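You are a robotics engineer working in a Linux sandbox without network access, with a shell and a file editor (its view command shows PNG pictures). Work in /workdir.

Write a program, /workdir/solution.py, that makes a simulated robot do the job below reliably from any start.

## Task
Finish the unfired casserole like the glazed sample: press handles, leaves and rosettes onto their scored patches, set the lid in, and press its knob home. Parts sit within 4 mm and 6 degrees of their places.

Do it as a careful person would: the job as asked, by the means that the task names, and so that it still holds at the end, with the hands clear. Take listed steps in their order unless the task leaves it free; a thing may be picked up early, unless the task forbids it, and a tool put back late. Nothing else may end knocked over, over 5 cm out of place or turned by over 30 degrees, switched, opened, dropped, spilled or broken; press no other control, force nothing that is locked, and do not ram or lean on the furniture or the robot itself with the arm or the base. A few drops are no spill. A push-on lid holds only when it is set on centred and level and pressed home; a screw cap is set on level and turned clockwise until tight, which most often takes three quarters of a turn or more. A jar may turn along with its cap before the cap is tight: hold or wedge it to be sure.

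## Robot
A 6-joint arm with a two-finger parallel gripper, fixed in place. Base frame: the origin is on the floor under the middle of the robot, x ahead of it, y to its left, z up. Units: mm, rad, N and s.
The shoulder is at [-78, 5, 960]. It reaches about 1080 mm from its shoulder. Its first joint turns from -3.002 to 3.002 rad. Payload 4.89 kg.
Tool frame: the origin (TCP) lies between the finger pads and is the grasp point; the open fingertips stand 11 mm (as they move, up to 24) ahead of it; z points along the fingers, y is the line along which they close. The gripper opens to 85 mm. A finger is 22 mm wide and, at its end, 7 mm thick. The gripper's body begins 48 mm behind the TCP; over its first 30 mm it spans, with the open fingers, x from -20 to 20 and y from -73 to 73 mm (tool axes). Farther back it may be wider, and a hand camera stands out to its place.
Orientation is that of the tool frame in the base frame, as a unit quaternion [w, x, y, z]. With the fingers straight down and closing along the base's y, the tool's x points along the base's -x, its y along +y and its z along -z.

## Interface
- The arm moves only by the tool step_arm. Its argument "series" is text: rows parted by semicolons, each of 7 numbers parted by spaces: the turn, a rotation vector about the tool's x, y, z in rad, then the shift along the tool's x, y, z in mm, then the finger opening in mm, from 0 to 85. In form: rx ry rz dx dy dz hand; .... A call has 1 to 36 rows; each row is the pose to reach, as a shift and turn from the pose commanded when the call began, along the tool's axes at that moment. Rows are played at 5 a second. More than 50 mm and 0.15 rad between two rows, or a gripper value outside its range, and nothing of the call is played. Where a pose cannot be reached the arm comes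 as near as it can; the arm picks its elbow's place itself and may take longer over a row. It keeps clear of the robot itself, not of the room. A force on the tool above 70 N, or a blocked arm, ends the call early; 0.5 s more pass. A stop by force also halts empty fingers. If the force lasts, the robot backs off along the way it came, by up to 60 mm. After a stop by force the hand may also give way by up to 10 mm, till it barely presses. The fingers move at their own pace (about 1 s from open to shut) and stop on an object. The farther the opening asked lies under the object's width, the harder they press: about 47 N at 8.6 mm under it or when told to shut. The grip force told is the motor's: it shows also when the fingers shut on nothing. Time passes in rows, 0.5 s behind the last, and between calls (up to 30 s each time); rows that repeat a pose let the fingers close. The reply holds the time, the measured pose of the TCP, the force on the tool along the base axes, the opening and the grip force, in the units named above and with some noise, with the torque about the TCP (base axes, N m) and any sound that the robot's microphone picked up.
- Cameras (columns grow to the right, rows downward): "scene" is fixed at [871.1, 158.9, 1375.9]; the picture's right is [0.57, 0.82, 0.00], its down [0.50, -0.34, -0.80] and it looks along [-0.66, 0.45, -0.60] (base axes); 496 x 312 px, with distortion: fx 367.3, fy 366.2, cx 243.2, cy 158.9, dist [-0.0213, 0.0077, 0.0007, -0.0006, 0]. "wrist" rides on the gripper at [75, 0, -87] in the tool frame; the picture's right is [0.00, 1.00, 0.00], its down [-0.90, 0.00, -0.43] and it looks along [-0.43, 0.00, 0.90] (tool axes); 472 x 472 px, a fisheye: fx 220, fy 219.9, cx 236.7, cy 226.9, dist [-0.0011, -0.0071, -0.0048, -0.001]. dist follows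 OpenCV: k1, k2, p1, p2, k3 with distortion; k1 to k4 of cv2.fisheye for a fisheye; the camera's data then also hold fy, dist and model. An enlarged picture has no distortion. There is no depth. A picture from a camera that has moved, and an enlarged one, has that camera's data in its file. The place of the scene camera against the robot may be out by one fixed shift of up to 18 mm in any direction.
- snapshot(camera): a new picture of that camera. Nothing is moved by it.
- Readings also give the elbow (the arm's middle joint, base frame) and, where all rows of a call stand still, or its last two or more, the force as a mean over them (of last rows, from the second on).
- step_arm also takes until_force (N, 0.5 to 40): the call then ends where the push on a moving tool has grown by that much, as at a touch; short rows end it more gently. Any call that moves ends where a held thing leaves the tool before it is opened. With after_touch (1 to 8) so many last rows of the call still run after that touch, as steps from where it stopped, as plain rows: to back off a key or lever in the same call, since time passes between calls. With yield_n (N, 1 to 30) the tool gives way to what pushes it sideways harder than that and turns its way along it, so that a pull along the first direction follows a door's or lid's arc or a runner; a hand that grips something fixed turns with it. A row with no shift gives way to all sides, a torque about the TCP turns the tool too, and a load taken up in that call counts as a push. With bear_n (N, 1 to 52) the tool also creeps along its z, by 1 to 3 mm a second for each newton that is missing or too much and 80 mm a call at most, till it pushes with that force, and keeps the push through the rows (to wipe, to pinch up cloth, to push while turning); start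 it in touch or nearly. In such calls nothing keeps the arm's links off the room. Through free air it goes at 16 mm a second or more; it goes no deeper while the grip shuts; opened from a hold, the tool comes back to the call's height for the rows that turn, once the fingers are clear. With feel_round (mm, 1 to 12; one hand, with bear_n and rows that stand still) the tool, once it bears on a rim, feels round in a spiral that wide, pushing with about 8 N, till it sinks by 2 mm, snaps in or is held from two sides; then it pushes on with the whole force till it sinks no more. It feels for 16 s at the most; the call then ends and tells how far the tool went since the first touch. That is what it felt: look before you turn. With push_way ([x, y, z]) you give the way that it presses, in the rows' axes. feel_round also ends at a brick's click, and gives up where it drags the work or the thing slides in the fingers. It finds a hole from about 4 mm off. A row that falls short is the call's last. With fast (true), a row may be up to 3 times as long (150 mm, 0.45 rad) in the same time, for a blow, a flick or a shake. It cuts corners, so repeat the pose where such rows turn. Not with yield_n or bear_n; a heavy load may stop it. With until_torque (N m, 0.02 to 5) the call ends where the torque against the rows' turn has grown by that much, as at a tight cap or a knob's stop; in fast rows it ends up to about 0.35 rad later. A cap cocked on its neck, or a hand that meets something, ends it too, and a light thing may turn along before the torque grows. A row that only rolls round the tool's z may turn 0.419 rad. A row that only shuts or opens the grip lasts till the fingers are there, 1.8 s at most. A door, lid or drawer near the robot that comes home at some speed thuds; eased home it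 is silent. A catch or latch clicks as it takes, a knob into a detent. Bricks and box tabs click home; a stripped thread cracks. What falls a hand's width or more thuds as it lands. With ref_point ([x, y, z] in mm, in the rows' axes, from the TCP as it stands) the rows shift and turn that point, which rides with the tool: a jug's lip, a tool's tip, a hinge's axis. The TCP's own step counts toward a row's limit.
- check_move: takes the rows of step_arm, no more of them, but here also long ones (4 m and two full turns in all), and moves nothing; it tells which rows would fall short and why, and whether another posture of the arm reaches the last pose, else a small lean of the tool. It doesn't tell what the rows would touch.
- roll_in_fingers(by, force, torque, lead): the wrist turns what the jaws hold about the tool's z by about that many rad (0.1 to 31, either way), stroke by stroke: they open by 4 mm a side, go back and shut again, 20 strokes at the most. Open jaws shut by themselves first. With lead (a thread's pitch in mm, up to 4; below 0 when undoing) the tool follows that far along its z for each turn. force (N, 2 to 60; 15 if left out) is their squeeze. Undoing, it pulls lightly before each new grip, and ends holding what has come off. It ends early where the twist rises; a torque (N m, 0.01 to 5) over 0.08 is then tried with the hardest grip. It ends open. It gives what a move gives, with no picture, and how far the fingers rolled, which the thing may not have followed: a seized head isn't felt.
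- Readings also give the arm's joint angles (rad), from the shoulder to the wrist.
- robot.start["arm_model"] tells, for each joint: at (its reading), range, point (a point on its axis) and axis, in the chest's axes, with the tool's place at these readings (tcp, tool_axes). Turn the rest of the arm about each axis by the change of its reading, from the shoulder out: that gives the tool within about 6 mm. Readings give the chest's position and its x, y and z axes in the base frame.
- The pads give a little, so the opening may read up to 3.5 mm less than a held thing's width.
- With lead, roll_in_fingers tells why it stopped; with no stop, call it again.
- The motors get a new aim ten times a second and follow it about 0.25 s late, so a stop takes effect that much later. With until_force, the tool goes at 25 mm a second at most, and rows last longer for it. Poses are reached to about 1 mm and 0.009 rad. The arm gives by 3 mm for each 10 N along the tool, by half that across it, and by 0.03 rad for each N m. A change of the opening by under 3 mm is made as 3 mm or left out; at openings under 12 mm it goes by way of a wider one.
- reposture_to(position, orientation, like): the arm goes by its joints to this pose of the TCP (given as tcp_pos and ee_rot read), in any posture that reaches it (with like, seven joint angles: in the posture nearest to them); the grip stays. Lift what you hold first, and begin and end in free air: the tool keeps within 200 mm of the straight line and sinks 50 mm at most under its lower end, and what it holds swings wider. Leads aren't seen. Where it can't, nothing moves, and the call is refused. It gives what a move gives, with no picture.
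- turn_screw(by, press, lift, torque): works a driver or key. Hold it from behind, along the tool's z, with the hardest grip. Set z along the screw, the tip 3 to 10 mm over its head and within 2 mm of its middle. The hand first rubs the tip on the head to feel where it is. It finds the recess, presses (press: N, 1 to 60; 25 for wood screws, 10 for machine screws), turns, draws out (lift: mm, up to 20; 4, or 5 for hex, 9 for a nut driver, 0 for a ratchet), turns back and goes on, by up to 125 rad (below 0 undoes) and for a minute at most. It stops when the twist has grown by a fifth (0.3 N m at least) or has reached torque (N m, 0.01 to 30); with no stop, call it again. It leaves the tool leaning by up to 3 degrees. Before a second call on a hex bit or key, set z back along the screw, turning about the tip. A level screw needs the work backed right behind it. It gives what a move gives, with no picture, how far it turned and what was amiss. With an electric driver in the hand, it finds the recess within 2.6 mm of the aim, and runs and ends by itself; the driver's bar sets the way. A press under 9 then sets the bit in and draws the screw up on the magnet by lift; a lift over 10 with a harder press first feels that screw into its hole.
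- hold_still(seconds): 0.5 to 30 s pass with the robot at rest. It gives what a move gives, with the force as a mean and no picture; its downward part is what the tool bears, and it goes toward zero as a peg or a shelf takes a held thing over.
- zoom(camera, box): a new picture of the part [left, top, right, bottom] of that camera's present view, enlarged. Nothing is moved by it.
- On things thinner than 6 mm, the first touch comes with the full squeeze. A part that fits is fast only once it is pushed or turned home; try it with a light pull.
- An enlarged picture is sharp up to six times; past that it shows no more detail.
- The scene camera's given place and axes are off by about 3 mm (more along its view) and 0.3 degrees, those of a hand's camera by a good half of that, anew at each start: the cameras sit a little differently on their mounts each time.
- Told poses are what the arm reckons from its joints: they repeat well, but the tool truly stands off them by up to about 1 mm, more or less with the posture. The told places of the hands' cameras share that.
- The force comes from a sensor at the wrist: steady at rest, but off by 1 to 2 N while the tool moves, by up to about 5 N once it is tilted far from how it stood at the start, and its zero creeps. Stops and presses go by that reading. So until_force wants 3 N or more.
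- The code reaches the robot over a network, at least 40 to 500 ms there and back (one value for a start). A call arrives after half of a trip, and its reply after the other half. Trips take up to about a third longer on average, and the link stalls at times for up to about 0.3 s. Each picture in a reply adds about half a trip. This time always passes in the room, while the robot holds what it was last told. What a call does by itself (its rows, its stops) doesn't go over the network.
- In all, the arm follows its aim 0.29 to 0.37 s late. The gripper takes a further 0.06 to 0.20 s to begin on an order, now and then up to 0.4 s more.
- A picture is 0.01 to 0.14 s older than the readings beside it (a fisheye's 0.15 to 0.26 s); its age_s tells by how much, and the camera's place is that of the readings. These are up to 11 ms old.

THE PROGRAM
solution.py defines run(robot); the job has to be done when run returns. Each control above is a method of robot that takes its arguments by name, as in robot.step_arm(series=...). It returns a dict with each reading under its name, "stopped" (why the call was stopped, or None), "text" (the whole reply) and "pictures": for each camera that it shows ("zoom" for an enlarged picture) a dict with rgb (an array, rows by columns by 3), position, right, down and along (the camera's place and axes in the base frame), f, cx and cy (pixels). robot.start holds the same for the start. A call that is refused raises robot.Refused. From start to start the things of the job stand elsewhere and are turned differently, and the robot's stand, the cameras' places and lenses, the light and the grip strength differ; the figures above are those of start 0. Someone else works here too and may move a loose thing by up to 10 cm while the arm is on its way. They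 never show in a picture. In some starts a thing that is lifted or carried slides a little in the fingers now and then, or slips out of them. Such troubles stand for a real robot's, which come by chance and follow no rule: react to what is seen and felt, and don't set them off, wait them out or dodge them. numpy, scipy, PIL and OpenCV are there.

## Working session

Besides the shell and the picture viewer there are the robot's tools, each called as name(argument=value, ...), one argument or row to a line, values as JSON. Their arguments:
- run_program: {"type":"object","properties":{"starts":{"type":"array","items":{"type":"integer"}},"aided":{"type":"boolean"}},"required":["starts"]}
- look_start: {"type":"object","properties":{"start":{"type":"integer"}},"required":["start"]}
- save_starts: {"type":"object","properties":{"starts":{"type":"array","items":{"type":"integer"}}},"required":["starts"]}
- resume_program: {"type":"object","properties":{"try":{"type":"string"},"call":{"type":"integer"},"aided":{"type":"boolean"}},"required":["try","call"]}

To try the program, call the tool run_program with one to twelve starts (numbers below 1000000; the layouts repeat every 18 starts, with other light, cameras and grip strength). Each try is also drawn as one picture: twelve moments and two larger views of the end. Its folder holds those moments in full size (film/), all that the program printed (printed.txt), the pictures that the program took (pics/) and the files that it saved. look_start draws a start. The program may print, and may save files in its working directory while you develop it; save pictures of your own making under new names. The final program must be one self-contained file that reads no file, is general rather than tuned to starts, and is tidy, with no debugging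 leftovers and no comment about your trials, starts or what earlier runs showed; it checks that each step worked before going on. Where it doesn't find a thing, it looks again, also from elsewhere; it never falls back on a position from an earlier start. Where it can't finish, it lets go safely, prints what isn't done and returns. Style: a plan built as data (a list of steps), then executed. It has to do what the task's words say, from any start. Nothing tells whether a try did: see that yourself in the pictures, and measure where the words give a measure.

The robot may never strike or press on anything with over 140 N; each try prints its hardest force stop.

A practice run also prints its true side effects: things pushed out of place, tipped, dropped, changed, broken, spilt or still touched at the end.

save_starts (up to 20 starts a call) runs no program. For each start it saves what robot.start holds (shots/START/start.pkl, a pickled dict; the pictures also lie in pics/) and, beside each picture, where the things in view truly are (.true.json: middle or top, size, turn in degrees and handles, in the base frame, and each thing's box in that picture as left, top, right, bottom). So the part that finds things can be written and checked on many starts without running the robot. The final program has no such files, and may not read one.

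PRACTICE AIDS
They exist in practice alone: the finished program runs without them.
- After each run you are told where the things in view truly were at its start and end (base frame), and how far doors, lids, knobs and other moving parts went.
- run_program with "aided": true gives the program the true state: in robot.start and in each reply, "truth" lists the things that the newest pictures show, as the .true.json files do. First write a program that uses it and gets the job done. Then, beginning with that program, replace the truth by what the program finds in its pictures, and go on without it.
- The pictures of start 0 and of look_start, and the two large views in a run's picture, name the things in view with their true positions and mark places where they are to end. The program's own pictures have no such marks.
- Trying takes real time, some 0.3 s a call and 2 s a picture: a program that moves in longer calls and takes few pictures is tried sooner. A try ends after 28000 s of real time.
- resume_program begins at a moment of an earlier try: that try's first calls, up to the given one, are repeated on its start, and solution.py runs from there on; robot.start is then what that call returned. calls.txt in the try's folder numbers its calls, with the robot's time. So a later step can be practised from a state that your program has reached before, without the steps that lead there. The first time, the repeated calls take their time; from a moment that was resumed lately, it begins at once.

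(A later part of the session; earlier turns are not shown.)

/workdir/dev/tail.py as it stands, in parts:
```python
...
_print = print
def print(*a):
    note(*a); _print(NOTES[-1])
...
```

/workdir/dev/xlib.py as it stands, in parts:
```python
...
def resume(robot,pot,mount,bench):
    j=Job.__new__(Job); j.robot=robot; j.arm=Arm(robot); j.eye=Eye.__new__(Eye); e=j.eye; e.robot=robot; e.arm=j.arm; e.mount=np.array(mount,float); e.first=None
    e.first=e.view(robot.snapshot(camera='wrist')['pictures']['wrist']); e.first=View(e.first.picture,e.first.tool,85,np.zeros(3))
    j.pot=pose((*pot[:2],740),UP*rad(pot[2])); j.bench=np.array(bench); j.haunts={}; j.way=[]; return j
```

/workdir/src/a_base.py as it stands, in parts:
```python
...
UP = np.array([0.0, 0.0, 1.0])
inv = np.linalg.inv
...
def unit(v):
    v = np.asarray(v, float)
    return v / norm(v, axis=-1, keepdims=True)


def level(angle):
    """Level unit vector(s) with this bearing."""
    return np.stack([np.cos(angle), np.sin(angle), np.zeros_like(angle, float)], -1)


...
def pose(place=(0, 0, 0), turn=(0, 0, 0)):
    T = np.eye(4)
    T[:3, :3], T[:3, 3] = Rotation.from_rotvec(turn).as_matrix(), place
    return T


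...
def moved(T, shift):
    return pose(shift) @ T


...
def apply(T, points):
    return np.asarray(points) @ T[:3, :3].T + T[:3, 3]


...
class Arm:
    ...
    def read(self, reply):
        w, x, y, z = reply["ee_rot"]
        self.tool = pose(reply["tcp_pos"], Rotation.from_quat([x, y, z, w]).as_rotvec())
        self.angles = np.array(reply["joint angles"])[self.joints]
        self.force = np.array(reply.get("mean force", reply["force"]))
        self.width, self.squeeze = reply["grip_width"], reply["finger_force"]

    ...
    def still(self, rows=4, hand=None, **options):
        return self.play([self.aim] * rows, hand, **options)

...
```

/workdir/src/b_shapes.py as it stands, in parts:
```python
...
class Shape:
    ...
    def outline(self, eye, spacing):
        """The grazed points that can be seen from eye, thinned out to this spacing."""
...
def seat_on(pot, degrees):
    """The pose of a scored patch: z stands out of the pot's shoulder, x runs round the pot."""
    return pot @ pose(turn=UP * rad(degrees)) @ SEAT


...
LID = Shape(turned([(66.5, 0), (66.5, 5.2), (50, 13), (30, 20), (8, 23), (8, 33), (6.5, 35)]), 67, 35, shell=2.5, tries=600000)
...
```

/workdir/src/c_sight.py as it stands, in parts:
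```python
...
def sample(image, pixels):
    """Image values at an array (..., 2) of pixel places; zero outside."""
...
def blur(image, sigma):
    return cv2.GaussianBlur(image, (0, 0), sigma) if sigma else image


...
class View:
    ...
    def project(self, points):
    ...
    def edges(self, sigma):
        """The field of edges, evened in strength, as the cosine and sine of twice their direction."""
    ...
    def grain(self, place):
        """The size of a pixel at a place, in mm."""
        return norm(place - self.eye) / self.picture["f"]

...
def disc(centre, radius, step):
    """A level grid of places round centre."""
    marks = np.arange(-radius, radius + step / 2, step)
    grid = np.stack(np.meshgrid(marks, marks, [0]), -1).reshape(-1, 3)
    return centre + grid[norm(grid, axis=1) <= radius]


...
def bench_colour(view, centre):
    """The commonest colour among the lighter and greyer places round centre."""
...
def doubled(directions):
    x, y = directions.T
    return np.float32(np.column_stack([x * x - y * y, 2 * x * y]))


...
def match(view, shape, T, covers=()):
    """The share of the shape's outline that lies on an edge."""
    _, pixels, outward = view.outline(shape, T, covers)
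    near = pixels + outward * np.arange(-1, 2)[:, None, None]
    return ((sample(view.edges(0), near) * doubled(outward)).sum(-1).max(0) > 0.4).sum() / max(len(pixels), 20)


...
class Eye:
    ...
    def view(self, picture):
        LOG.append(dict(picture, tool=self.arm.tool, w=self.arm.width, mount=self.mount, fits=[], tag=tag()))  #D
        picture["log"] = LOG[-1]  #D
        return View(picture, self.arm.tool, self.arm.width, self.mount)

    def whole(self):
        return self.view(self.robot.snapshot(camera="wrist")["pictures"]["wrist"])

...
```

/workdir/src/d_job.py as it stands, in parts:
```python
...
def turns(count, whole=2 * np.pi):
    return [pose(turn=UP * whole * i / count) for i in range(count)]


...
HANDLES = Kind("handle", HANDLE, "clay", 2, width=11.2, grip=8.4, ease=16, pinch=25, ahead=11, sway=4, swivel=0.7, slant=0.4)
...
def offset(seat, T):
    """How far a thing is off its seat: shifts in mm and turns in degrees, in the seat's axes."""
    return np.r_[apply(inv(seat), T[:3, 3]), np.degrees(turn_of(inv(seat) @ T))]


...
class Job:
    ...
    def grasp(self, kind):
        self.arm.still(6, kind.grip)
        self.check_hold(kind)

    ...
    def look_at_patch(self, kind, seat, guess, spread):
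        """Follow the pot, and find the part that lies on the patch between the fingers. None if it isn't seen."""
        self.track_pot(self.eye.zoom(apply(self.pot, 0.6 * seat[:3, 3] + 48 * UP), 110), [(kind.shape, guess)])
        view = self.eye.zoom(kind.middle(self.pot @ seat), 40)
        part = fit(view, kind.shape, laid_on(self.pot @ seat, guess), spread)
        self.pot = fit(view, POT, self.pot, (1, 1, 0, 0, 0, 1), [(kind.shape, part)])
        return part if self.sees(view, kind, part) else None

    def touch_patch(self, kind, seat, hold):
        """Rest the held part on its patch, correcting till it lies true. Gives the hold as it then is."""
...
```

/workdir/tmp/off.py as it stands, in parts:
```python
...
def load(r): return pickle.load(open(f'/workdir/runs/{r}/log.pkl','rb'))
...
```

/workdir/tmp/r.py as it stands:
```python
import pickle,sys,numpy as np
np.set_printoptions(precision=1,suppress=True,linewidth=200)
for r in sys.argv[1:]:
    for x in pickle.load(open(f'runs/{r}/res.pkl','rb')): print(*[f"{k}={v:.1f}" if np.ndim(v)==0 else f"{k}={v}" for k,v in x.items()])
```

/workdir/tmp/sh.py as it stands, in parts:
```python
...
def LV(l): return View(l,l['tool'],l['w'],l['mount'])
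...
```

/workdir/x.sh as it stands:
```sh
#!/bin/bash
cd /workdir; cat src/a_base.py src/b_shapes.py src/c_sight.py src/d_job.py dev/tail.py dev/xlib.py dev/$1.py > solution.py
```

run_program(
  starts=[15,16,17,24,27,29],
)

```text
start 15: the program ran to its end; ended at 520 s after 273 calls; force stops 0; side effects: none; picture: runs/055_start15/film.png
truly, at the start (base frame, mm): loop handle middle [558.0, 583.0, 780.0], turned 46.0 degrees; loop handle middle [615.0, 527.0, 780.0], turned 46.0 degrees; clay leaf middle [502.0, 525.0, 769.0], turned -44.0 degrees; clay leaf middle [559.0, 470.0, 769.0], turned -44.0 degrees; clay rosette middle [446.0, 468.0, 769.0], turned -44.0 degrees; clay rosette middle [504.0, 412.0, 769.0], turned -44.0 degrees; knobless lid middle [162.0, 774.0, 757.0], turned 59.0 degrees; clay knob middle [311.0, 534.0, 754.0], turned -57.0 degrees; slate slab middle [531.0, 497.0, 752.0], turned -44.0 degrees; unfired casserole middle [385.0, 675.0, 803.0], turned -45.0 degrees; red tape gun middle [704.0, 342.0, 769.0], turned 55.0 degrees
truly, at the end (base frame, mm): loop handle middle [454.0, 606.0, 843.0], turned 45.0 degrees; loop handle middle [316.0, 745.0, 844.0], turned 44.0 degrees; clay leaf middle [295.0, 689.0, 836.0], turned -99.0 degrees; clay leaf middle [398.0, 586.0, 836.0], turned 9.0 degrees; clay rosette middle [343.0, 595.0, 836.0], turned 63.0 degrees; clay rosette middle [304.0, 634.0, 836.0], turned 27.0 degrees; knobless lid middle [384.0, 675.0, 873.0], turned 44.0 degrees; clay knob middle [384.0, 675.0, 893.0], turned -42.0 degrees; unfired casserole middle [384.0, 676.0, 803.0], turned -45.0 degrees; slate slab middle [531.0, 497.0, 752.0], turned -44.0 degrees; glazed sample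 middle [527.0, 986.0, 929.0], turned -45.0 degrees
truly, parts that move: brown carton left top flap turns from 90 (shut) to 0 (open) degrees: 0 at the start, 0 to 0 on the way, 0 at the end; brown carton left wall turns from 90 (shut) to 0 (open) degrees: 2 at the start, 2 to 2 on the way, 2 at the end; brown carton left bottom flap turns from 90 (shut) to 0 (open) degrees: 0 at the start, 0 to 0 on the way, 0 at the end; brown carton front bottom flap turns from 90 (shut) to 0 (open) degrees: 0 at the start, 0 to 0 on the way, 0 at the end
The casserole is finished. #120 c273

start 16: the program ran to its end; ended at 1068 s after 655 calls; force stops 0; side effects: none; picture: runs/055_start16/film.png
truly, at the start (base frame, mm): loop handle middle [410.0, 578.0, 780.0], turned 45.0 degrees; loop handle middle [467.0, 521.0, 780.0], turned 45.0 degrees; clay leaf middle [354.0, 521.0, 769.0], turned -45.0 degrees; clay leaf middle [410.0, 465.0, 769.0], turned -45.0 degrees; clay rosette middle [297.0, 465.0, 769.0], turned -45.0 degrees; clay rosette middle [353.0, 408.0, 769.0], turned -45.0 degrees; knobless lid middle [76.0, 831.0, 757.0], turned -4.0 degrees; clay knob middle [58.0, 649.0, 754.0], turned -123.0 degrees; slate slab middle [382.0, 493.0, 752.0], turned -45.0 degrees; red tape gun middle [562.0, 342.0, 769.0], turned 55.0 degrees; unfired casserole middle [244.0, 675.0, 803.0], turned -45.0 degrees
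truly, at the end (base frame, mm): loop handle middle [172.0, 746.0, 844.0], turned 45.0 degrees; loop handle middle [310.0, 607.0, 843.0], turned 45.0 degrees; clay leaf middle [151.0, 690.0, 836.0], turned -99.0 degrees; clay leaf middle [255.0, 587.0, 836.0], turned -171.0 degrees; clay rosette middle [200.0, 596.0, 836.0], turned 63.0 degrees; clay rosette middle [160.0, 636.0, 836.0], turned 27.0 degrees; knobless lid middle [241.0, 677.0, 873.0], turned -19.0 degrees; clay knob middle [241.0, 677.0, 893.0], turned -139.0 degrees; unfired casserole middle [241.0, 677.0, 803.0], turned -45.0 degrees; slate slab middle [382.0, 493.0, 752.0], turned -45.0 degrees; glazed sample middle [385.0, 986.0, 929.0], turned -45.0 degrees
truly, parts that move: brown carton left top flap turns from 90 (shut) to 0 (open) degrees: 0 at the start, 0 to 0 on the way, 0 at the end; brown carton left wall turns from 90 (shut) to 0 (open) degrees: 2 at the start, 2 to 2 on the way, 2 at the end; brown carton left bottom flap turns from 90 (shut) to 0 (open) degrees: 0 at the start, 0 to 0 on the way, 0 at the end
press the knob home: the knob does not go down onto its seat #123 c299
press the knob home: the knob does not go down onto its seat #139 c346
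press the knob home: the knob does not go down onto its seat #155 c395
press the knob home: the knob does not go down onto its seat #171 c442
press the knob home: the lid is not seen in the casserole #187 c484
press the knob home: the knob does not go down onto its seat #203 c531
press the knob home: the knob does not go down onto its seat #219 c578
The casserole is finished. #250 c655

start 17: the program ran to its end; ended at 553 s after 261 calls; force stops 0; side effects: cas leaf0 on the floor; picture: runs/055_start17/film.png
truly, at the start (base frame, mm): loop handle middle [508.0, 531.0, 780.0], turned 48.0 degrees; loop handle middle [567.0, 477.0, 780.0], turned 48.0 degrees; clay leaf middle [454.0, 472.0, 769.0], turned -42.0 degrees; clay leaf middle [513.0, 418.0, 769.0], turned -42.0 degrees; clay rosette middle [400.0, 413.0, 769.0], turned -42.0 degrees; clay rosette middle [459.0, 359.0, 769.0], turned -42.0 degrees; knobless lid middle [253.0, 905.0, 757.0], turned 64.0 degrees; clay knob middle [187.0, 683.0, 754.0], turned -138.0 degrees; slate slab middle [484.0, 445.0, 752.0], turned -42.0 degrees; unfired casserole middle [350.0, 640.0, 803.0], turned -45.0 degrees
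truly, at the end (base frame, mm): loop handle middle [420.0, 570.0, 843.0], turned 45.0 degrees; loop handle middle [281.0, 710.0, 843.0], turned 45.0 degrees; clay leaf middle [364.0, 550.0, 836.0], turned 8.0 degrees; clay rosette middle [400.0, 413.0, 769.0], turned -42.0 degrees; clay rosette middle [459.0, 359.0, 769.0], turned -42.0 degrees; knobless lid middle [253.0, 905.0, 757.0], turned 64.0 degrees; clay knob middle [187.0, 683.0, 754.0], turned -138.0 degrees; glazed sample middle [491.0, 951.0, 929.0], turned -45.0 degrees; unfired casserole middle [350.0, 639.0, 803.0], turned -45.0 degrees; sample plinth middle [491.0, 951.0, 795.0], turned -45.0 degrees; little red pot middle [122.0, 995.0, 769.0], turned -45.0 degrees; yellow witness cone middle [48.0, 854.0, 774.0], turned -45.0 degrees; pink witness cone middle [23.0, 829.0, 774.0], turned -45.0 degrees; dark cone rack middle [21.0, 827.0, 748.0], turned 45.0 degrees; white witness cone middle [-3.0, 803.0, 774.0], turned -45.0 degrees
truly, parts that move: brown carton left top flap turns from 90 (shut) to 0 (open) degrees: 0 at the start, 0 to 0 on the way, 0 at the end; brown carton left wall turns from 90 (shut) to 0 (open) degrees: 2 at the start, 2 to 2 on the way, 2 at the end; brown carton left bottom flap turns from 90 (shut) to 0 (open) degrees: 0 at the start, 0 to 0 on the way, 0 at the end
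press on the second leaf: it slipped out of the fingers #54 c138
press on the second leaf: no loose leaf was found #61 c156
press on the second leaf: no loose leaf was found #68 c173
press on the second leaf: no loose leaf was found #75 c190
press on the second leaf: no loose leaf was found #82 c207
press on the second leaf: no loose leaf was found #89 c224
press on the second leaf: no loose leaf was found #96 c241
press on the second leaf: no loose leaf was found #103 c258
Not done: press on the second leaf; press on the first rosette; press on the second rosette; set the lid in; press the knob home #103 c261

start 24: the program ran to its end; ended at 587 s after 276 calls; force stops 0; side effects: none; picture: runs/055_start24/film.png
truly, at the start (base frame, mm): loop handle middle [346.0, 592.0, 780.0], turned 49.0 degrees; loop handle middle [407.0, 540.0, 780.0], turned 49.0 degrees; clay leaf middle [294.0, 531.0, 769.0], turned -41.0 degrees; clay leaf middle [355.0, 479.0, 769.0], turned -41.0 degrees; clay rosette middle [242.0, 471.0, 769.0], turned -41.0 degrees; clay rosette middle [303.0, 418.0, 769.0], turned -41.0 degrees; knobless lid middle [75.0, 887.0, 757.0], turned 58.0 degrees; clay knob middle [-133.0, 759.0, 754.0], turned -142.0 degrees; slate slab middle [325.0, 505.0, 752.0], turned -41.0 degrees; unfired casserole middle [173.0, 675.0, 803.0], turned -45.0 degrees; red tape gun middle [491.0, 342.0, 769.0], turned 55.0 degrees
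truly, at the end (base frame, mm): loop handle middle [240.0, 606.0, 844.0], turned 45.0 degrees; loop handle middle [103.0, 745.0, 844.0], turned 44.0 degrees; clay leaf middle [82.0, 690.0, 836.0], turned -99.0 degrees; clay leaf middle [186.0, 587.0, 837.0], turned -171.0 degrees; clay rosette middle [130.0, 595.0, 836.0], turned 63.0 degrees; clay rosette middle [91.0, 635.0, 836.0], turned 27.0 degrees; knobless lid middle [171.0, 676.0, 873.0], turned 43.0 degrees; clay knob middle [171.0, 676.0, 893.0], turned -158.0 degrees; unfired casserole middle [171.0, 675.0, 803.0], turned -45.0 degrees; slate slab middle [325.0, 505.0, 752.0], turned -41.0 degrees; glazed sample middle [315.0, 986.0, 929.0], turned -45.0 degrees
truly, parts that move: brown carton left top flap turns from 90 (shut) to 0 (open) degrees: 0 at the start, 0 to 0 on the way, 0 at the end; brown carton left wall turns from 90 (shut) to 0 (open) degrees: 2 at the start, 2 to 2 on the way, 2 at the end; brown carton left bottom flap turns from 90 (shut) to 0 (open) degrees: 0 at the start, 0 to 0 on the way, 0 at the end; brown carton front bottom flap turns from 90 (shut) to 0 (open) degrees: 0 at the start, 0 to 0 on the way, 0 at the end
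set the lid in: the lid is not where it was #87 c195
The casserole is finished. #120 c276

start 27: the program ran to its end; ended at 543 s after 267 calls; force stops 0; side effects: none; picture: runs/055_start27/film.png
truly, at the start (base frame, mm): loop handle middle [539.0, 480.0, 780.0], turned 43.0 degrees; loop handle middle [593.0, 422.0, 780.0], turned 43.0 degrees; clay leaf middle [480.0, 425.0, 769.0], turned -47.0 degrees; clay leaf middle [535.0, 367.0, 769.0], turned -47.0 degrees; clay rosette middle [422.0, 371.0, 769.0], turned -47.0 degrees; clay rosette middle [477.0, 312.0, 769.0], turned -47.0 degrees; knobless lid middle [190.0, 760.0, 757.0], turned -137.0 degrees; clay knob middle [285.0, 453.0, 754.0], turned 65.0 degrees; white witness cone middle [33.0, 768.0, 774.0], turned -45.0 degrees; pink witness cone middle [58.0, 794.0, 774.0], turned -45.0 degrees
truly, at the end (base frame, mm): loop handle middle [315.0, 673.0, 845.0], turned 45.0 degrees; loop handle middle [454.0, 537.0, 844.0], turned 45.0 degrees; clay leaf middle [294.0, 618.0, 836.0], turned -99.0 degrees; clay leaf middle [397.0, 516.0, 836.0], turned 9.0 degrees; clay rosette middle [342.0, 525.0, 836.0], turned -117.0 degrees; clay rosette middle [304.0, 563.0, 837.0], turned 28.0 degrees; knobless lid middle [384.0, 605.0, 873.0], turned -152.0 degrees; clay knob middle [384.0, 605.0, 893.0], turned 81.0 degrees; unfired casserole middle [383.0, 605.0, 803.0], turned -45.0 degrees; slate slab middle [508.0, 396.0, 752.0], turned -47.0 degrees; glazed sample middle [527.0, 916.0, 929.0], turned -45.0 degrees
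The casserole is finished. #118 c267

start 29: the program ran to its end; ended at 656 s after 626 calls; force stops 0; side effects: none; picture: runs/055_start29/film.png
truly, at the start (base frame, mm): loop handle middle [449.0, 622.0, 780.0], turned 45.0 degrees; loop handle middle [507.0, 566.0, 780.0], turned 45.0 degrees; clay leaf middle [393.0, 565.0, 769.0], turned -45.0 degrees; clay leaf middle [450.0, 509.0, 769.0], turned -45.0 degrees; clay rosette middle [337.0, 508.0, 769.0], turned -45.0 degrees; clay rosette middle [394.0, 452.0, 769.0], turned -45.0 degrees; knobless lid middle [66.0, 824.0, 757.0], turned -137.0 degrees; clay knob middle [231.0, 955.0, 754.0], turned -113.0 degrees; unfired casserole middle [279.0, 711.0, 803.0], turned -45.0 degrees
truly, at the end (base frame, mm): loop handle middle [349.0, 640.0, 844.0], turned 45.0 degrees; clay leaf middle [393.0, 565.0, 769.0], turned -45.0 degrees; clay leaf middle [450.0, 509.0, 769.0], turned -45.0 degrees; clay rosette middle [337.0, 508.0, 769.0], turned -45.0 degrees; clay rosette middle [394.0, 452.0, 769.0], turned -45.0 degrees; knobless lid middle [66.0, 824.0, 757.0], turned -137.0 degrees; clay knob middle [231.0, 955.0, 754.0], turned -113.0 degrees; glazed sample middle [421.0, 1022.0, 929.0], turned -45.0 degrees; unfired casserole middle [280.0, 710.0, 803.0], turned -45.0 degrees; sample plinth middle [421.0, 1022.0, 795.0], turned -45.0 degrees; yellow witness cone middle [-22.0, 925.0, 774.0], turned -45.0 degrees; little red pot middle [52.0, 1066.0, 769.0], turned -45.0 degrees; pink witness cone middle [-48.0, 900.0, 774.0], turned -45.0 degrees; dark cone rack middle [-49.0, 898.0, 748.0], turned 45.0 degrees; white witness cone middle [-73.0, 874.0, 774.0],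 turned -45.0 degrees
truly, parts that move: brown carton left top flap turns from 90 (shut) to 0 (open) degrees: 0 at the start, 0 to 0 on the way, 0 at the end; brown carton left wall turns from 90 (shut) to 0 (open) degrees: 2 at the start, 2 to 2 on the way, 2 at the end; brown carton front top flap turns from 90 (shut) to 0 (open) degrees: 0 at the start, 0 to 0 on the way, 0 at the end
press on the first handle: the handle sits askew in the fingers #20 c51
press on the first handle: the handle is not in the fingers #41 c117
press on the second handle: no loose handle was found #102 c210
press on the second handle: no loose handle was found #150 c269
press on the second handle: no loose handle was found #198 c328
press on the second handle: no loose handle was found #246 c387
press on the second handle: no loose handle was found #294 c446
press on the second handle: no loose handle was found #342 c505
press on the second handle: no loose handle was found #390 c564
press on the second handle: no loose handle was found #438 c623
Not done: press on the second handle; press on the first leaf; press on the second leaf; press on the first rosette; press on the second rosette; set the lid in; press the knob home #438 c626
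```

```bash
cd /workdir && head -45 runs/055_start29/notes.txt | cut -c1-110; echo; grep -B6 -A3 slipped runs/055_start17/notes.txt | cut -c1-110; echo; sed -n '/^lid at/,$p' runs/055_start16/notes.txt | head -36 | cut -c1-100
```

```text
survey 0.98,0.25,0.82,0.42 #1 c2
pot 279.4,710.6 -135.0 mount -3.5,-0.8,2.4 0.94,0.88,0.95 #5 c11
handle at 507.1,565.9,765.0 lean 0.00 11.2 20.9 #9 c19
   touch 1.5,-0.1,-0.3,-0.8 proud 0.29 #12 c27
   force 0.71 #12 c28
   eased 1.7,4.1,4.3,-1.0 gap 0.36 #14 c31
   touch 0.4,1.1,-1.4,0.1 proud 0.36 #16 c39
   force -0.3 #16 c40
   eased -0.5,3.3,2.6,1.3 gap 1.3 #18 c43
press on the first handle: the handle sits askew in the fingers #20 c51
handle at 450.2,622.0,765.0 lean 0.00 11.2 17.9 #24 c65
   touch 1.1,-1.0,-0.2,-0.1 proud 0.58 #27 c73
   force 0.54 #27 c74
   eased 0.9,3.8,6.4,-0.3 gap 0.59 #29 c77
   touch 2.5,2.9,6.0,-0.4 proud 0.97 #31 c85
   touch -0.3,-0.3,-0.1,0.2 proud 0.23 #33 c92
   force 0.43 #33 c93
   eased -1.8,6.2,12.0,-0.5 gap 1.5 #35 c96
   touch -5.0,-0.1,-0.9,1.1 proud 0.29 #37 c104
   touch -1.4,0.1,0.0,-0.9 proud -0.0 #39 c111
   force -0.2 #39 c112
   unseen #41 c115
   eased -3.8,2.6,0.1,0.2 gap -0.0 #41 c115
press on the first handle: the handle is not in the fingers #41 c117
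handle at 511.2,560.6,765.0 lean 0.00 11.2 18.9 #45 c129
   touch 1.8,0.3,-0.2,-0.3 proud 0.58 #48 c137
   touch 0.3,-0.1,-0.3,0.1 proud 0.35 #50 c144
   force 0.26 #50 c145
   eased 0.7,-0.3,-0.7,0.3 gap 2.6 #52 c148
   check -0.0,-0.2,-1.4,0.9 0.83,1.00 #54 c153
press on the second handle: no loose handle was found #102 c210
press on the second handle: no loose handle was found #150 c269
press on the second handle: no loose handle was found #198 c328
press on the second handle: no loose handle was found #246 c387
press on the second handle: no loose handle was found #294 c446
press on the second handle: no loose handle was found #342 c505
press on the second handle: no loose handle was found #390 c564
press on the second handle: no loose handle was found #438 c623
Not done: press on the second handle; press on the first leaf; press on the second leaf; press on the first ro

   touch 0.1,-0.3,0.3,-4.3 proud -0.2 #44 c113
   touch -0.4,-0.5,0.2,-0.5 proud 0.14 #46 c120
   force 1.1 #46 c121
   eased -0.3,-0.5,0.0,-0.3 gap 2.7 #48 c124
   check -0.2,0.5,0.0,-0.9 0.99,1.00 #50 c129
leaf at 453.6,471.6,765.0 lean 0.00 16.8 16.9 #54 c137
press on the second leaf: it slipped out of the fingers #54 c138
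      heard: thud #54 c139
press on the second leaf: no loose leaf was found #61 c156
press on the second leaf: no loose leaf was found #68 c173

lid at 77.7,830.5,740.0 lean 0.00 16.0 50.1 #103 c246
   in hand 1.1,0.1,-0.4,0.0,0.2 #104 c248
   touch -0.9,0.0,0.4 #105 c253
   check -1.3,-0.5,0.0,0.0 0.90,0.99 #107 c258
knob at 59.1,649.6,740.0 lean 0.00 37.3 51.2 #111 c266
   in hand -0.4,0.4,-2.1,0.0,0.7 #112 c268
   lid 2.8,0.3 #114 c270
   touch -0.3,-0.1,11.7 #114 c274
   in hand 0.03,0.07,0.06,0.00,0.42 #115 c276
   lid 3.5,0.9 #117 c278
   touch 0.0,0.1,9.1 #117 c282
   in hand 1.1,0.0,2.9,-0.0,0.5 #118 c284
   lid 3.2,0.6 #120 c286
   touch 0.0,-0.5,11.0 #120 c290
   in hand -1.2,0.1,0.8,-0.0,3.0 #121 c292
   lid 3.4,1.0 #123 c294
   touch 0.1,-0.2,12.1 #123 c298
press the knob home: the knob does not go down onto its seat #123 c299
knob at 60.2,650.1,740.0 lean 0.00 37.3 51.2 #127 c313
   in hand 0.3,0.5,1.0,0.0,0.9 #128 c315
   lid 3.4,0.8 #130 c317
   touch 0.4,0.2,11.9 #130 c321
   in hand 0.5,0.1,0.7,0.0,-0.4 #131 c323
   lid 2.9,-0.4 #133 c325
   touch -0.1,-0.5,8.9 #133 c329
   in hand -0.6,0.1,1.9,0.0,3.4 #134 c331
   lid 3.0,-0.0 #136 c333
   touch -0.5,0.3,11.4 #136 c337
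   in hand -0.2,-0.3,0.7,-0.0,1.4 #137 c339
   lid 2.6,0.3 #139 c341
   touch 0.2,-0.1,11.2 #139 c345
press the knob home: the knob does not go down onto its seat #139 c346
knob at 60.4,652.0,740.0 lean 0.00 37.3 50.8 #143 c360
   in hand 0.2,0.6,0.5,-0.0,0.5 #144 c362
   lid 3.2,0.1 #146 c364
   touch 0.3,-0.0,11.5 #146 c370
```

```bash
cd /workdir && python tmp/sh.py 055_start16:112,113,114+055_start29:12,14,18 3 420; sed -n '137,139p' runs/055_start17/calls.txt | cut -c1-200; python - <<'E'
import pickle,numpy as np
L=pickle.load(open('/workdir/runs/055_start17/log.pkl','rb'))
E
ls runs/055_start17/film | head -20
```

```text
137 282.7 s step_arm
138 285.9 s step_arm
139 288.0 s step_arm
00_0s.png
01_27s.png
02_52s.png
03_77s.png
04_100s.png
05_132s.png
06_178s.png
07_233s.png
08_292s.png
09_364s.png
10_451s.png
11_553s.png
```

View /workdir/tmp/m.png

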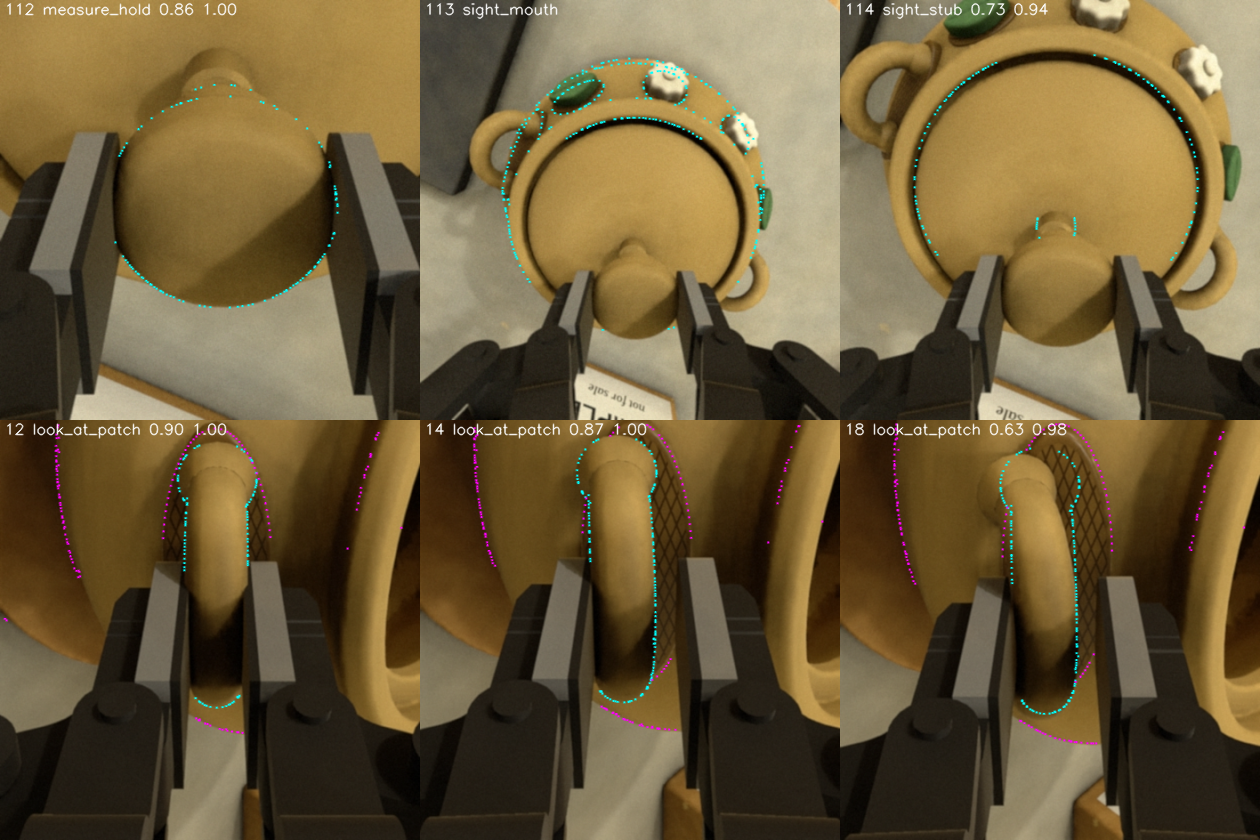

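```bash
cd /workdir && cat > dev/y5.py <<'E'
def run(robot):
    j=resume(robot,(279.4,710.6,-135),(-3.5,-.8,2.4),(5.1,.1,.24)); arm=j.arm; arm.hand=8.4; kind=HANDLES; R=[]
    j.bench=bench_colour(j.eye.whole(),j.pot[:3,3]); j.sees=lambda v,k,T,c=(),least=0: match(v,k.shape,T)>.6
    seat=min((seat_on(np.eye(4),90)@t for t in turns(2)),key=lambda s:-(j.pot@s)[:3,0]@arm.tool[:3,0])
    nominal=j.nominal=kind.hold(0); hold=inv(j.pot@seat)@arm.tool
    try:
      for D,d in SEQ:
        P0=j.pot; hold,touch=j.touch_patch(kind,seat,hold)
        normal=(j.pot@seat)[:3,2]; downhill=unit(normal*normal[2]-UP); way=unit(.4*downhill-normal)
        arm.play([moved(touch,D*way)]*3); F2=arm.force
        arm.play([moved(touch,d*way)]*2); F3=arm.force
        arm.still(4,15); F4=arm.force
        play=(arm.width-kind.width)/2; centred=arm.tool@inv(hold)
        part=j.look_at_patch(kind,seat,moved(centred,downhill*play/2),(2.5,2.5,0,4,0,1.5))
        slide=(apply(part,UP*kind.pinch)-apply(centred,UP*kind.pinch))@downhill; error=offset(j.pot@seat,part); inw=-unit(normal*(1,1,0))
        R.append(dict(D=D,d=d,gap=play-slide,s=(j.pot-P0)[:3,3]@inw,F=np.array([F2-F4,F3-F4])@normal,err=error[[0,1,3,5]]))
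        hold=nominal; across=apply(inv(j.pot@seat)@centred,UP*kind.pinch)[1]
        arm.play([j.pot@seat@pose((error[0],across,0.3))@hold]*3); j.grasp(kind)
    except Exception as e: _print(repr(e))
    pickle.dump(R,open('res.pkl','wb')); open('notes.txt','w').write('\n'.join(NOTES))
SEQ=[(4,0),(4,0),(4,0),(3,0),(3,0),(3,0),(2.3,2.3),(2.3,0),(2.3,0),(1.7,1.7),(1.7,1.7),(1.3,1.3),(1.3,1.3),(1.7,0),(1.7,0),(1.3,0),(1.3,0)]
E
./x.sh y5
cat > tmp/k6.py <<'E'
import sys; sys.argv=sys.argv[:1]
exec(open('/workdir/tmp/sh.py').read())
def rimmed(view, shape, guess, covers):
    points, pixels, outward = view.outline(shape, guess, covers)
    shifts, step = disc(np.zeros(3), 4, 0.2), outward * 0.6 / view.grain(guess[:3, 3])
    places, light = view.project(apply(guess, points) + shifts[:, None]), blur(view.colour[..., 0], 1)
    return moved(guess, shifts[(sample(light, places - step) - sample(light, places + step)).mean(1).argmax()])
for f in sorted(glob.glob('runs/04[67]*/log.pkl')+glob.glob('runs/055*/log.pkl')):
    r=f.split('/')[1]; L=load(r); out=[]
    for l in L:
        if l['tag'].split()[0] in('press_home','sight_stub') and len(out)<9:
            s,T,g,cov=l['fits'][0]; cov=[(globals()[a],b) for a,b in cov]; v=LV(l); N=rimmed(v,LID,g,cov)
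            out+=[(inv(g)@T)[:2,3],(inv(g)@N)[:2,3],round(match(v,LID,N,cov),2)]
    if out: print(r,*out)
E
python tmp/k6.py
```

```text
046_start0 [ 1.4 -0.1] [ 1.3 -0.1] 0.95
046_start1 [ 1.2 -0.2] [ 1.1 -0.3] 0.96
046_start2 [ 0.9 -0.6] [ 0.8 -0.6] 0.96
047_start10 [ 0.8 -1.1] [ 0.7 -1.1] 0.95
047_start12 [-0.5 -1.1] [-0.5 -1.2] 0.94
047_start13 [ 2.4 -0. ] [ 0.9 -0.2] 0.96
047_start5 [-0.2 -0. ] [-0.2 -0.1] 0.97
047_start6 [ 0.1 -0.3] [ 0.1 -0.4] 0.98
047_start7 [-0.1 -1.4] [-0.3 -1.3] 0.98
047_start8 [ 0.2 -0.1] [ 0.2 -0.1] 0.97
047_start9 [-0.  -0.9] [ 0.  -0.8] 0.94
055_start15 [-0.   0.2] [-0.1  0.2] 0.94
055_start16 [2.8 0.3] [-1.1  0.1] 0.96 [3.5 0.9] [-1.  -0.1] 0.96 [3.2 0.6] [-1.3  0.1] 0.98
055_start24 [-0.1 -0.2] [-0.1 -0.2] 0.96
055_start27 [-0.3  0.1] [-0.4 -0.1] 0.97
```

resume_program(
  try="055_start29",
  call=26,
)

```text
start 29: the program ran to its end; ended at 134 s after 48 calls; force stops 0; side effects: cas handle1 is still touched; picture: runs/056_start29/film.png
truly, at the start (base frame, mm): loop handle middle [449.0, 622.0, 780.0], turned 45.0 degrees; loop handle middle [507.0, 566.0, 780.0], turned 45.0 degrees; clay leaf middle [393.0, 565.0, 769.0], turned -45.0 degrees; clay leaf middle [450.0, 509.0, 769.0], turned -45.0 degrees; clay rosette middle [337.0, 508.0, 769.0], turned -45.0 degrees; clay rosette middle [394.0, 452.0, 769.0], turned -45.0 degrees; knobless lid middle [66.0, 824.0, 757.0], turned -137.0 degrees; clay knob middle [231.0, 955.0, 754.0], turned -113.0 degrees; unfired casserole middle [279.0, 711.0, 803.0], turned -45.0 degrees
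truly, at the end (base frame, mm): loop handle middle [449.0, 622.0, 780.0], turned 45.0 degrees; loop handle middle [355.0, 638.0, 842.0], turned 46.0 degrees; clay leaf middle [393.0, 565.0, 769.0], turned -45.0 degrees; clay leaf middle [450.0, 509.0, 769.0], turned -45.0 degrees; clay rosette middle [337.0, 508.0, 769.0], turned -45.0 degrees; clay rosette middle [394.0, 452.0, 769.0], turned -45.0 degrees; knobless lid middle [66.0, 824.0, 757.0], turned -137.0 degrees; clay knob middle [231.0, 955.0, 754.0], turned -113.0 degrees; unfired casserole middle [281.0, 709.0, 803.0], turned -45.0 degrees; slate slab middle [422.0, 537.0, 752.0], turned -45.0 degrees; red tape gun middle [598.0, 377.0, 769.0], turned 55.0 degrees; glazed sample middle [421.0, 1022.0, 929.0], turned -45.0 degrees; sample plinth middle [421.0, 1022.0, 795.0], turned -45.0 degrees
truly, parts that move: brown carton left top flap turns from 90 (shut) to 0 (open) degrees: 0 at the start, 0 to 0 on the way, 0 at the end; brown carton left wall turns from 90 (shut) to 0 (open) degrees: 2 at the start, 2 to 2 on the way, 2 at the end
Trouble('the handle sits askew in the fingers')
```

```bash
cd /workdir && python tmp/r.py 056_start29; cat runs/056_start29/notes.txt | cut -c1-80;  python tmp/sh.py 056_start29:3,5,7,9,11,13,15,17 4 320
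```

```text
D=4.0 d=0.0 gap=-0.4 s=-1.9 F=[6.8 0.1] err=[-0.9  2.5  2.9 -0.6]
D=4.0 d=0.0 gap=0.9 s=-0.6 F=[7.6 0.1] err=[ 1.5  2.5  3.1 -0.1]
   touch 1.7,-0.2,-0.3,-0.6 proud 0.33 #3 c0
   touch -0.7,-0.0,-0.3,-0.0 proud -0.5 #5 c0
   touch -0.8,3.4,8.7,-0.7 proud 0.17 #9 c0
   touch 1.1,0.6,0.4,0.2 proud -1.0 #11 c0Traceback (most recent call last):
  File "/workdir/tmp/sh.py", line 18, in <module>
    r,idx=spec.split(':'); L=load(r)
                             ~~~~^^^
  File "<string>", line 5, in load
FileNotFoundError: [Errno 2] No such file or directory: '/workdir/runs/056_start29/log.pkl'
```

```bash
cd /workdir && sed -i 's/^SEQ=.*/SEQ=[(4,4),(4,4),(4,2),(4,2),(3,3),(3,3),(2.3,2.3),(2.3,2.3),(1.7,1.7),(1.7,1.7),(1.2,1.2),(1.2,1.2),(.7,.7),(.7,.7),(2,.5),(2,.5)]/' dev/y5.py && ./x.sh y5
```

```text
(no output)
```

resume_program(
  try="055_start29",
  call=26,
)

```text
start 29: the program ran to its end; ended at 403 s after 247 calls; force stops 0; side effects: cas handle1 is still touched; picture: runs/057_start29/film.png
truly, at the start (base frame, mm): loop handle middle [449.0, 622.0, 780.0], turned 45.0 degrees; loop handle middle [507.0, 566.0, 780.0], turned 45.0 degrees; clay leaf middle [393.0, 565.0, 769.0], turned -45.0 degrees; clay leaf middle [450.0, 509.0, 769.0], turned -45.0 degrees; clay rosette middle [337.0, 508.0, 769.0], turned -45.0 degrees; clay rosette middle [394.0, 452.0, 769.0], turned -45.0 degrees; knobless lid middle [66.0, 824.0, 757.0], turned -137.0 degrees; clay knob middle [231.0, 955.0, 754.0], turned -113.0 degrees; unfired casserole middle [279.0, 711.0, 803.0], turned -45.0 degrees
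truly, at the end (base frame, mm): loop handle middle [449.0, 622.0, 780.0], turned 45.0 degrees; loop handle middle [361.0, 635.0, 844.0], turned 45.0 degrees; clay leaf middle [393.0, 565.0, 769.0], turned -45.0 degrees; clay leaf middle [450.0, 509.0, 769.0], turned -45.0 degrees; clay rosette middle [337.0, 508.0, 769.0], turned -45.0 degrees; clay rosette middle [394.0, 452.0, 769.0], turned -45.0 degrees; knobless lid middle [66.0, 824.0, 757.0], turned -137.0 degrees; clay knob middle [231.0, 955.0, 754.0], turned -113.0 degrees; unfired casserole middle [291.0, 704.0, 803.0], turned -45.0 degrees; slate slab middle [422.0, 537.0, 752.0], turned -45.0 degrees; red tape gun middle [598.0, 377.0, 769.0], turned 55.0 degrees; glazed sample middle [421.0, 1022.0, 929.0], turned -45.0 degrees; sample plinth middle [421.0, 1022.0, 795.0], turned -45.0 degrees
```

```bash
cd /workdir && python tmp/r.py 057_start29; cat runs/057_start29/notes.txt | cut -c1-50
```

```text
D=4.0 d=4.0 gap=2.4 s=-2.0 F=[5.7 5.2] err=[ 0.5 -0.4 -0.4 -0.1]
D=4.0 d=4.0 gap=1.6 s=-1.7 F=[6.8 6.4] err=[ 1.7 -0.2 -0.2 -0.3]
D=4.0 d=2.0 gap=2.9 s=-0.7 F=[6.9 2.1] err=[-0.5  0.2 -0.1 -0.2]
D=4.0 d=2.0 gap=2.2 s=-0.5 F=[7.  3.6] err=[-0.4  0.4 -0.2  0.1]
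D=3.0 d=3.0 gap=2.8 s=-1.0 F=[3.9 3.1] err=[-0.7  0.3  0.1  0.2]
D=3.0 d=3.0 gap=-0.1 s=-1.3 F=[5.2 5.4] err=[ 0.2  2.4  0.5 -0.3]
D=2.3 d=2.3 gap=1.7 s=-1.0 F=[3.8 3.1] err=[ 2.6  0.6  0.  -1.6]
D=2.3 d=2.3 gap=1.9 s=-1.4 F=[5.2 4.9] err=[ 0.8 -0.8 -0.4  0.4]
D=1.7 d=1.7 gap=2.2 s=-0.7 F=[2.8 2.6] err=[-0.5  0.3 -0.   0.7]
D=1.7 d=1.7 gap=2.1 s=-0.3 F=[2.8 2.6] err=[ 0.9  0.3 -0.4  0. ]
D=1.2 d=1.2 gap=1.7 s=-0.2 F=[2.9 2.7] err=[-0.8  0.4 -0.2  0.4]
D=1.2 d=1.2 gap=2.2 s=-0.4 F=[2.6 2.4] err=[-0.2  0.  -0.3  0.1]
D=0.7 d=0.7 gap=2.2 s=-0.6 F=[ 0.6 -0. ] err=[ 1.   0.4 -0.3 -0.1]
D=0.7 d=0.7 gap=2.3 s=-0.1 F=[ 0.6 -0. ] err=[-0.6  0.5 -0.3  0.2]
D=2.0 d=0.5 gap=2.1 s=-0.8 F=[5.1 0.5] err=[ 1.4 -0.5 -0.3  0. ]
D=2.0 d=0.5 gap=2.1 s=-0.6 F=[3.4 0. ] err=[-0.3 -0.1 -0.3  0.3]
   touch 1.7,-0.2,-0.4,-0.7 proud 0.23 #3 c0
   touch 0.1,-0.4,-0.3,0.2 proud -0.2 #5 c0
   touch -1.9,0.1,-0.3,0.7 proud 0.37 #9 c0
   touch 1.5,-0.1,-0.2,-0.7 proud -0.1 #11 c0
   touch -0.7,0.1,-0.3,0.1 proud 0.72 #15 c0
   touch -0.8,0.6,-0.0,-0.2 proud 0.12 #19 c0
   touch -0.8,0.2,-0.2,0.2 proud 0.74 #23 c0
   touch -1.3,-0.1,-0.4,1.0 proud 0.24 #27 c0
   touch -1.1,3.2,6.2,0.8 proud 0.23 #31 c0
   touch 0.9,0.4,0.0,-0.5 proud -0.9 #33 c0
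   touch -2.3,0.9,-0.3,-0.1 proud 0.53 #37 c0
   touch 0.7,-0.7,-0.2,0.3 proud 0.74 #39 c0
   touch -0.7,0.2,-0.2,0.6 proud 0.11 #43 c0
   touch 0.3,0.2,-0.3,0.4 proud 0.19 #47 c0
   touch -0.8,0.4,-0.2,0.3 proud 0.04 #51 c0
   touch -0.2,0.1,-0.3,-0.1 proud 0.61 #55 c0
   touch -0.5,0.7,0.1,-0.3 proud -0.0 #59 c0
   touch -0.7,0.6,-0.2,-0.2 proud 0.20 #63 c0
   touch -1.8,0.3,-0.0,0.2 proud -0.1 #67 c0
   touch 1.5,-0.5,-0.2,0.1 proud -0.3 #69 c0
   touch -0.2,-0.1,-0.4,0.1 proud 0.06 #73 c0
```

```bash
cd /workdir && ls runs/055_start29/film runs/057_start29/film | tr '\n' ' '; python - <<'E'
import cv2,glob,numpy as np
fs=[sorted(glob.glob('runs/057_start29/film/*'))[-1],sorted(glob.glob('runs/055_start29/film/*'))[-1]]
ims=[cv2.imread(f) for f in fs]; print([i.shape for i in ims])
cv2.imwrite('tmp/m.png',np.hstack([cv2.resize(i,(700,int(700*i.shape[0]/i.shape[1]))) for i in ims]))
E
```

```text
runs/055_start29/film: 00_0s.png 01_30s.png 02_60s.png 03_96s.png 04_128s.png 05_165s.png 06_205s.png 07_260s.png 08_322s.png 09_445s.png 10_552s.png 11_656s.png  runs/057_start29/film: 00_68s.png 01_87s.png 02_97s.png 03_115s.png 04_139s.png 05_166s.png 06_187s.png 07_224s.png 08_266s.png 09_312s.png 10_347s.png 11_403s.png [(400, 640, 3), (400, 640, 3)]
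```

View /workdir/tmp/m.png

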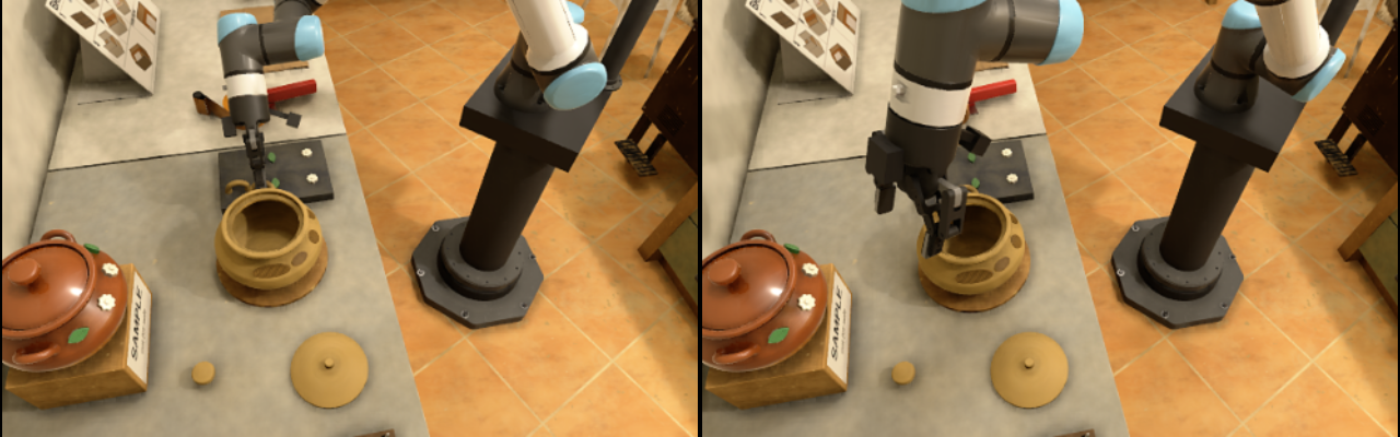

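```bash
cd /workdir && wc -l src/*.py solution.py && grep -n "slant\|rimmed" src/*.py | cut -c1-150
```

```text
   221 src/a_base.py
   124 src/b_shapes.py
   233 src/c_sight.py
   455 src/d_job.py
  1109 solution.py
  2142 total
src/b_shapes.py:30:        slant = abs(np.einsum("ij,ij->i", self.normals, unit(self.points - eye)))
src/b_shapes.py:31:        chosen = np.flatnonzero(slant < 0.1)
src/b_shapes.py:32:        chosen = chosen[np.argsort(slant[chosen])]
src/d_job.py:20:    slant: float = 0    # how far the push on it slants downhill
src/d_job.py:39:HANDLES = Kind("handle", HANDLE, "clay", 2, width=11.2, grip=8.4, ease=16, pinch=25, ahead=11, sway=4, swivel=0.7, slant=0.4)
src/d_job.py:41:ROSETTES = Kind("rosette", ROSETTE, "white", 8, width=24, grip=21, ease=27.4, pinch=2.8, ahead=24.2, swivel=3, slant=0.25)
src/d_job.py:292:            arm.play([moved(touch, depth * unit(kind.slant * downhill - normal))] * 3 + [touch] * 2)
```

```bash
cd /workdir && python - <<'E'
import pickle,numpy as np,glob
np.set_printoptions(precision=2,suppress=True,linewidth=200)
s=pickle.load(open('shots/2/start.pkl','rb')); m=s['arm_model']
for k in ('at','range','point','axis','tcp','tool_axes'): print(k,np.array(m[k]).round(2).tolist())
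E
cat > tmp/k7.py <<'E'
import sys; sys.argv=sys.argv[:1]
exec(open('/workdir/tmp/sh.py').read())
def marked(view,T,pts):
    best=0
    px=view.project(apply(T,pts)); along=unit(np.gradient(px,axis=0)); across=along[:,::-1]*(1,-1); g=view.grain(T[:3,3])
    sh=disc(np.zeros(3),1.2,.2)[:,:2]/g
    return (sample(view.edges(1.2),px+sh[:,None])*doubled(across)).sum(-1).mean(1).max()
import collections; S=collections.defaultdict(list)
for f in sorted(glob.glob('runs/04[67]*/log.pkl')+glob.glob('runs/055*/log.pkl')):
    r=f.split('/')[1]; L=load(r); n=0
    for i,l in enumerate(L[:110]):
        if l['fits'] and l['fits'][0][0] in('LEAF','ROSETTE') and l['tag'].split()[0] in('find','pick') and l['seen'][0]>.6:
            s,T,*_=l['fits'][0]; v=LV(l); t=l['tag'].split()[0]
            if t=='pick' and L[i-1]['tag'].split()[0]=='pick': continue
            pts=4.2*level(np.linspace(0,2*np.pi,40))+UP*7.6 if s=='ROSETTE' else np.linspace((-10,0,8.3),(10,0,8.3),40)
            flip=(r=='047_start3' and i>67) or (r=='047_start4' and i>76) or (r=='047_start6' and T[2,3]<760)
            S[s,t,flip].append(marked(v,T,pts))
for k in sorted(S): print(k,len(S[k]),np.round(np.percentile(S[k],[0,5,25,50,100]),2).tolist())
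E
python tmp/k7.py
```

```text
at [0.53, -0.11, 0.0, 1.83, 1.72, 1.57, 0.53]
range [[-2.97, 2.97], [-1.66, 1.95], [0.0, 0.0], [0.03, 2.86], [-1.15, 4.76], [-2.97, 2.97], [-3.05, 3.05]]
point [[60.0, 0.0, 0.0], [-9.4, 119.3, 0.0], [-9.4, 119.3, 0.0], [16.9, -17.0, 422.5], [351.9, 177.9, 363.9], [288.1, 287.6, 363.9], [374.5, 337.9, 263.9]]
axis [[0.0, 0.0, 1.0], [-0.5, 0.86, 0.0], [0.0, 0.0, 0.0], [-0.5, 0.86, 0.0], [0.5, -0.86, 0.0], [-0.86, -0.5, 0.0], [-0.0, 0.0, -1.0]]
tcp [374.5, 338.0, 121.8]
tool_axes [[-1.0, -0.0, 0.0], [-0.0, 1.0, 0.0], [-0.0, 0.0, -1.0]]
('LEAF', 'find', False) 42 [0.51, 0.57, 0.64, 0.69, 0.76]
('LEAF', 'pick', False) 40 [0.7, 0.71, 0.76, 0.78, 0.84]
('ROSETTE', 'find', False) 38 [0.39, 0.41, 0.44, 0.46, 0.5]
('ROSETTE', 'find', True) 11 [-0.0, -0.0, 0.01, 0.02, 0.44]
('ROSETTE', 'pick', False) 38 [0.41, 0.42, 0.46, 0.48, 0.52]
('ROSETTE', 'pick', True) 11 [0.0, 0.01, 0.01, 0.02, 0.53]
```

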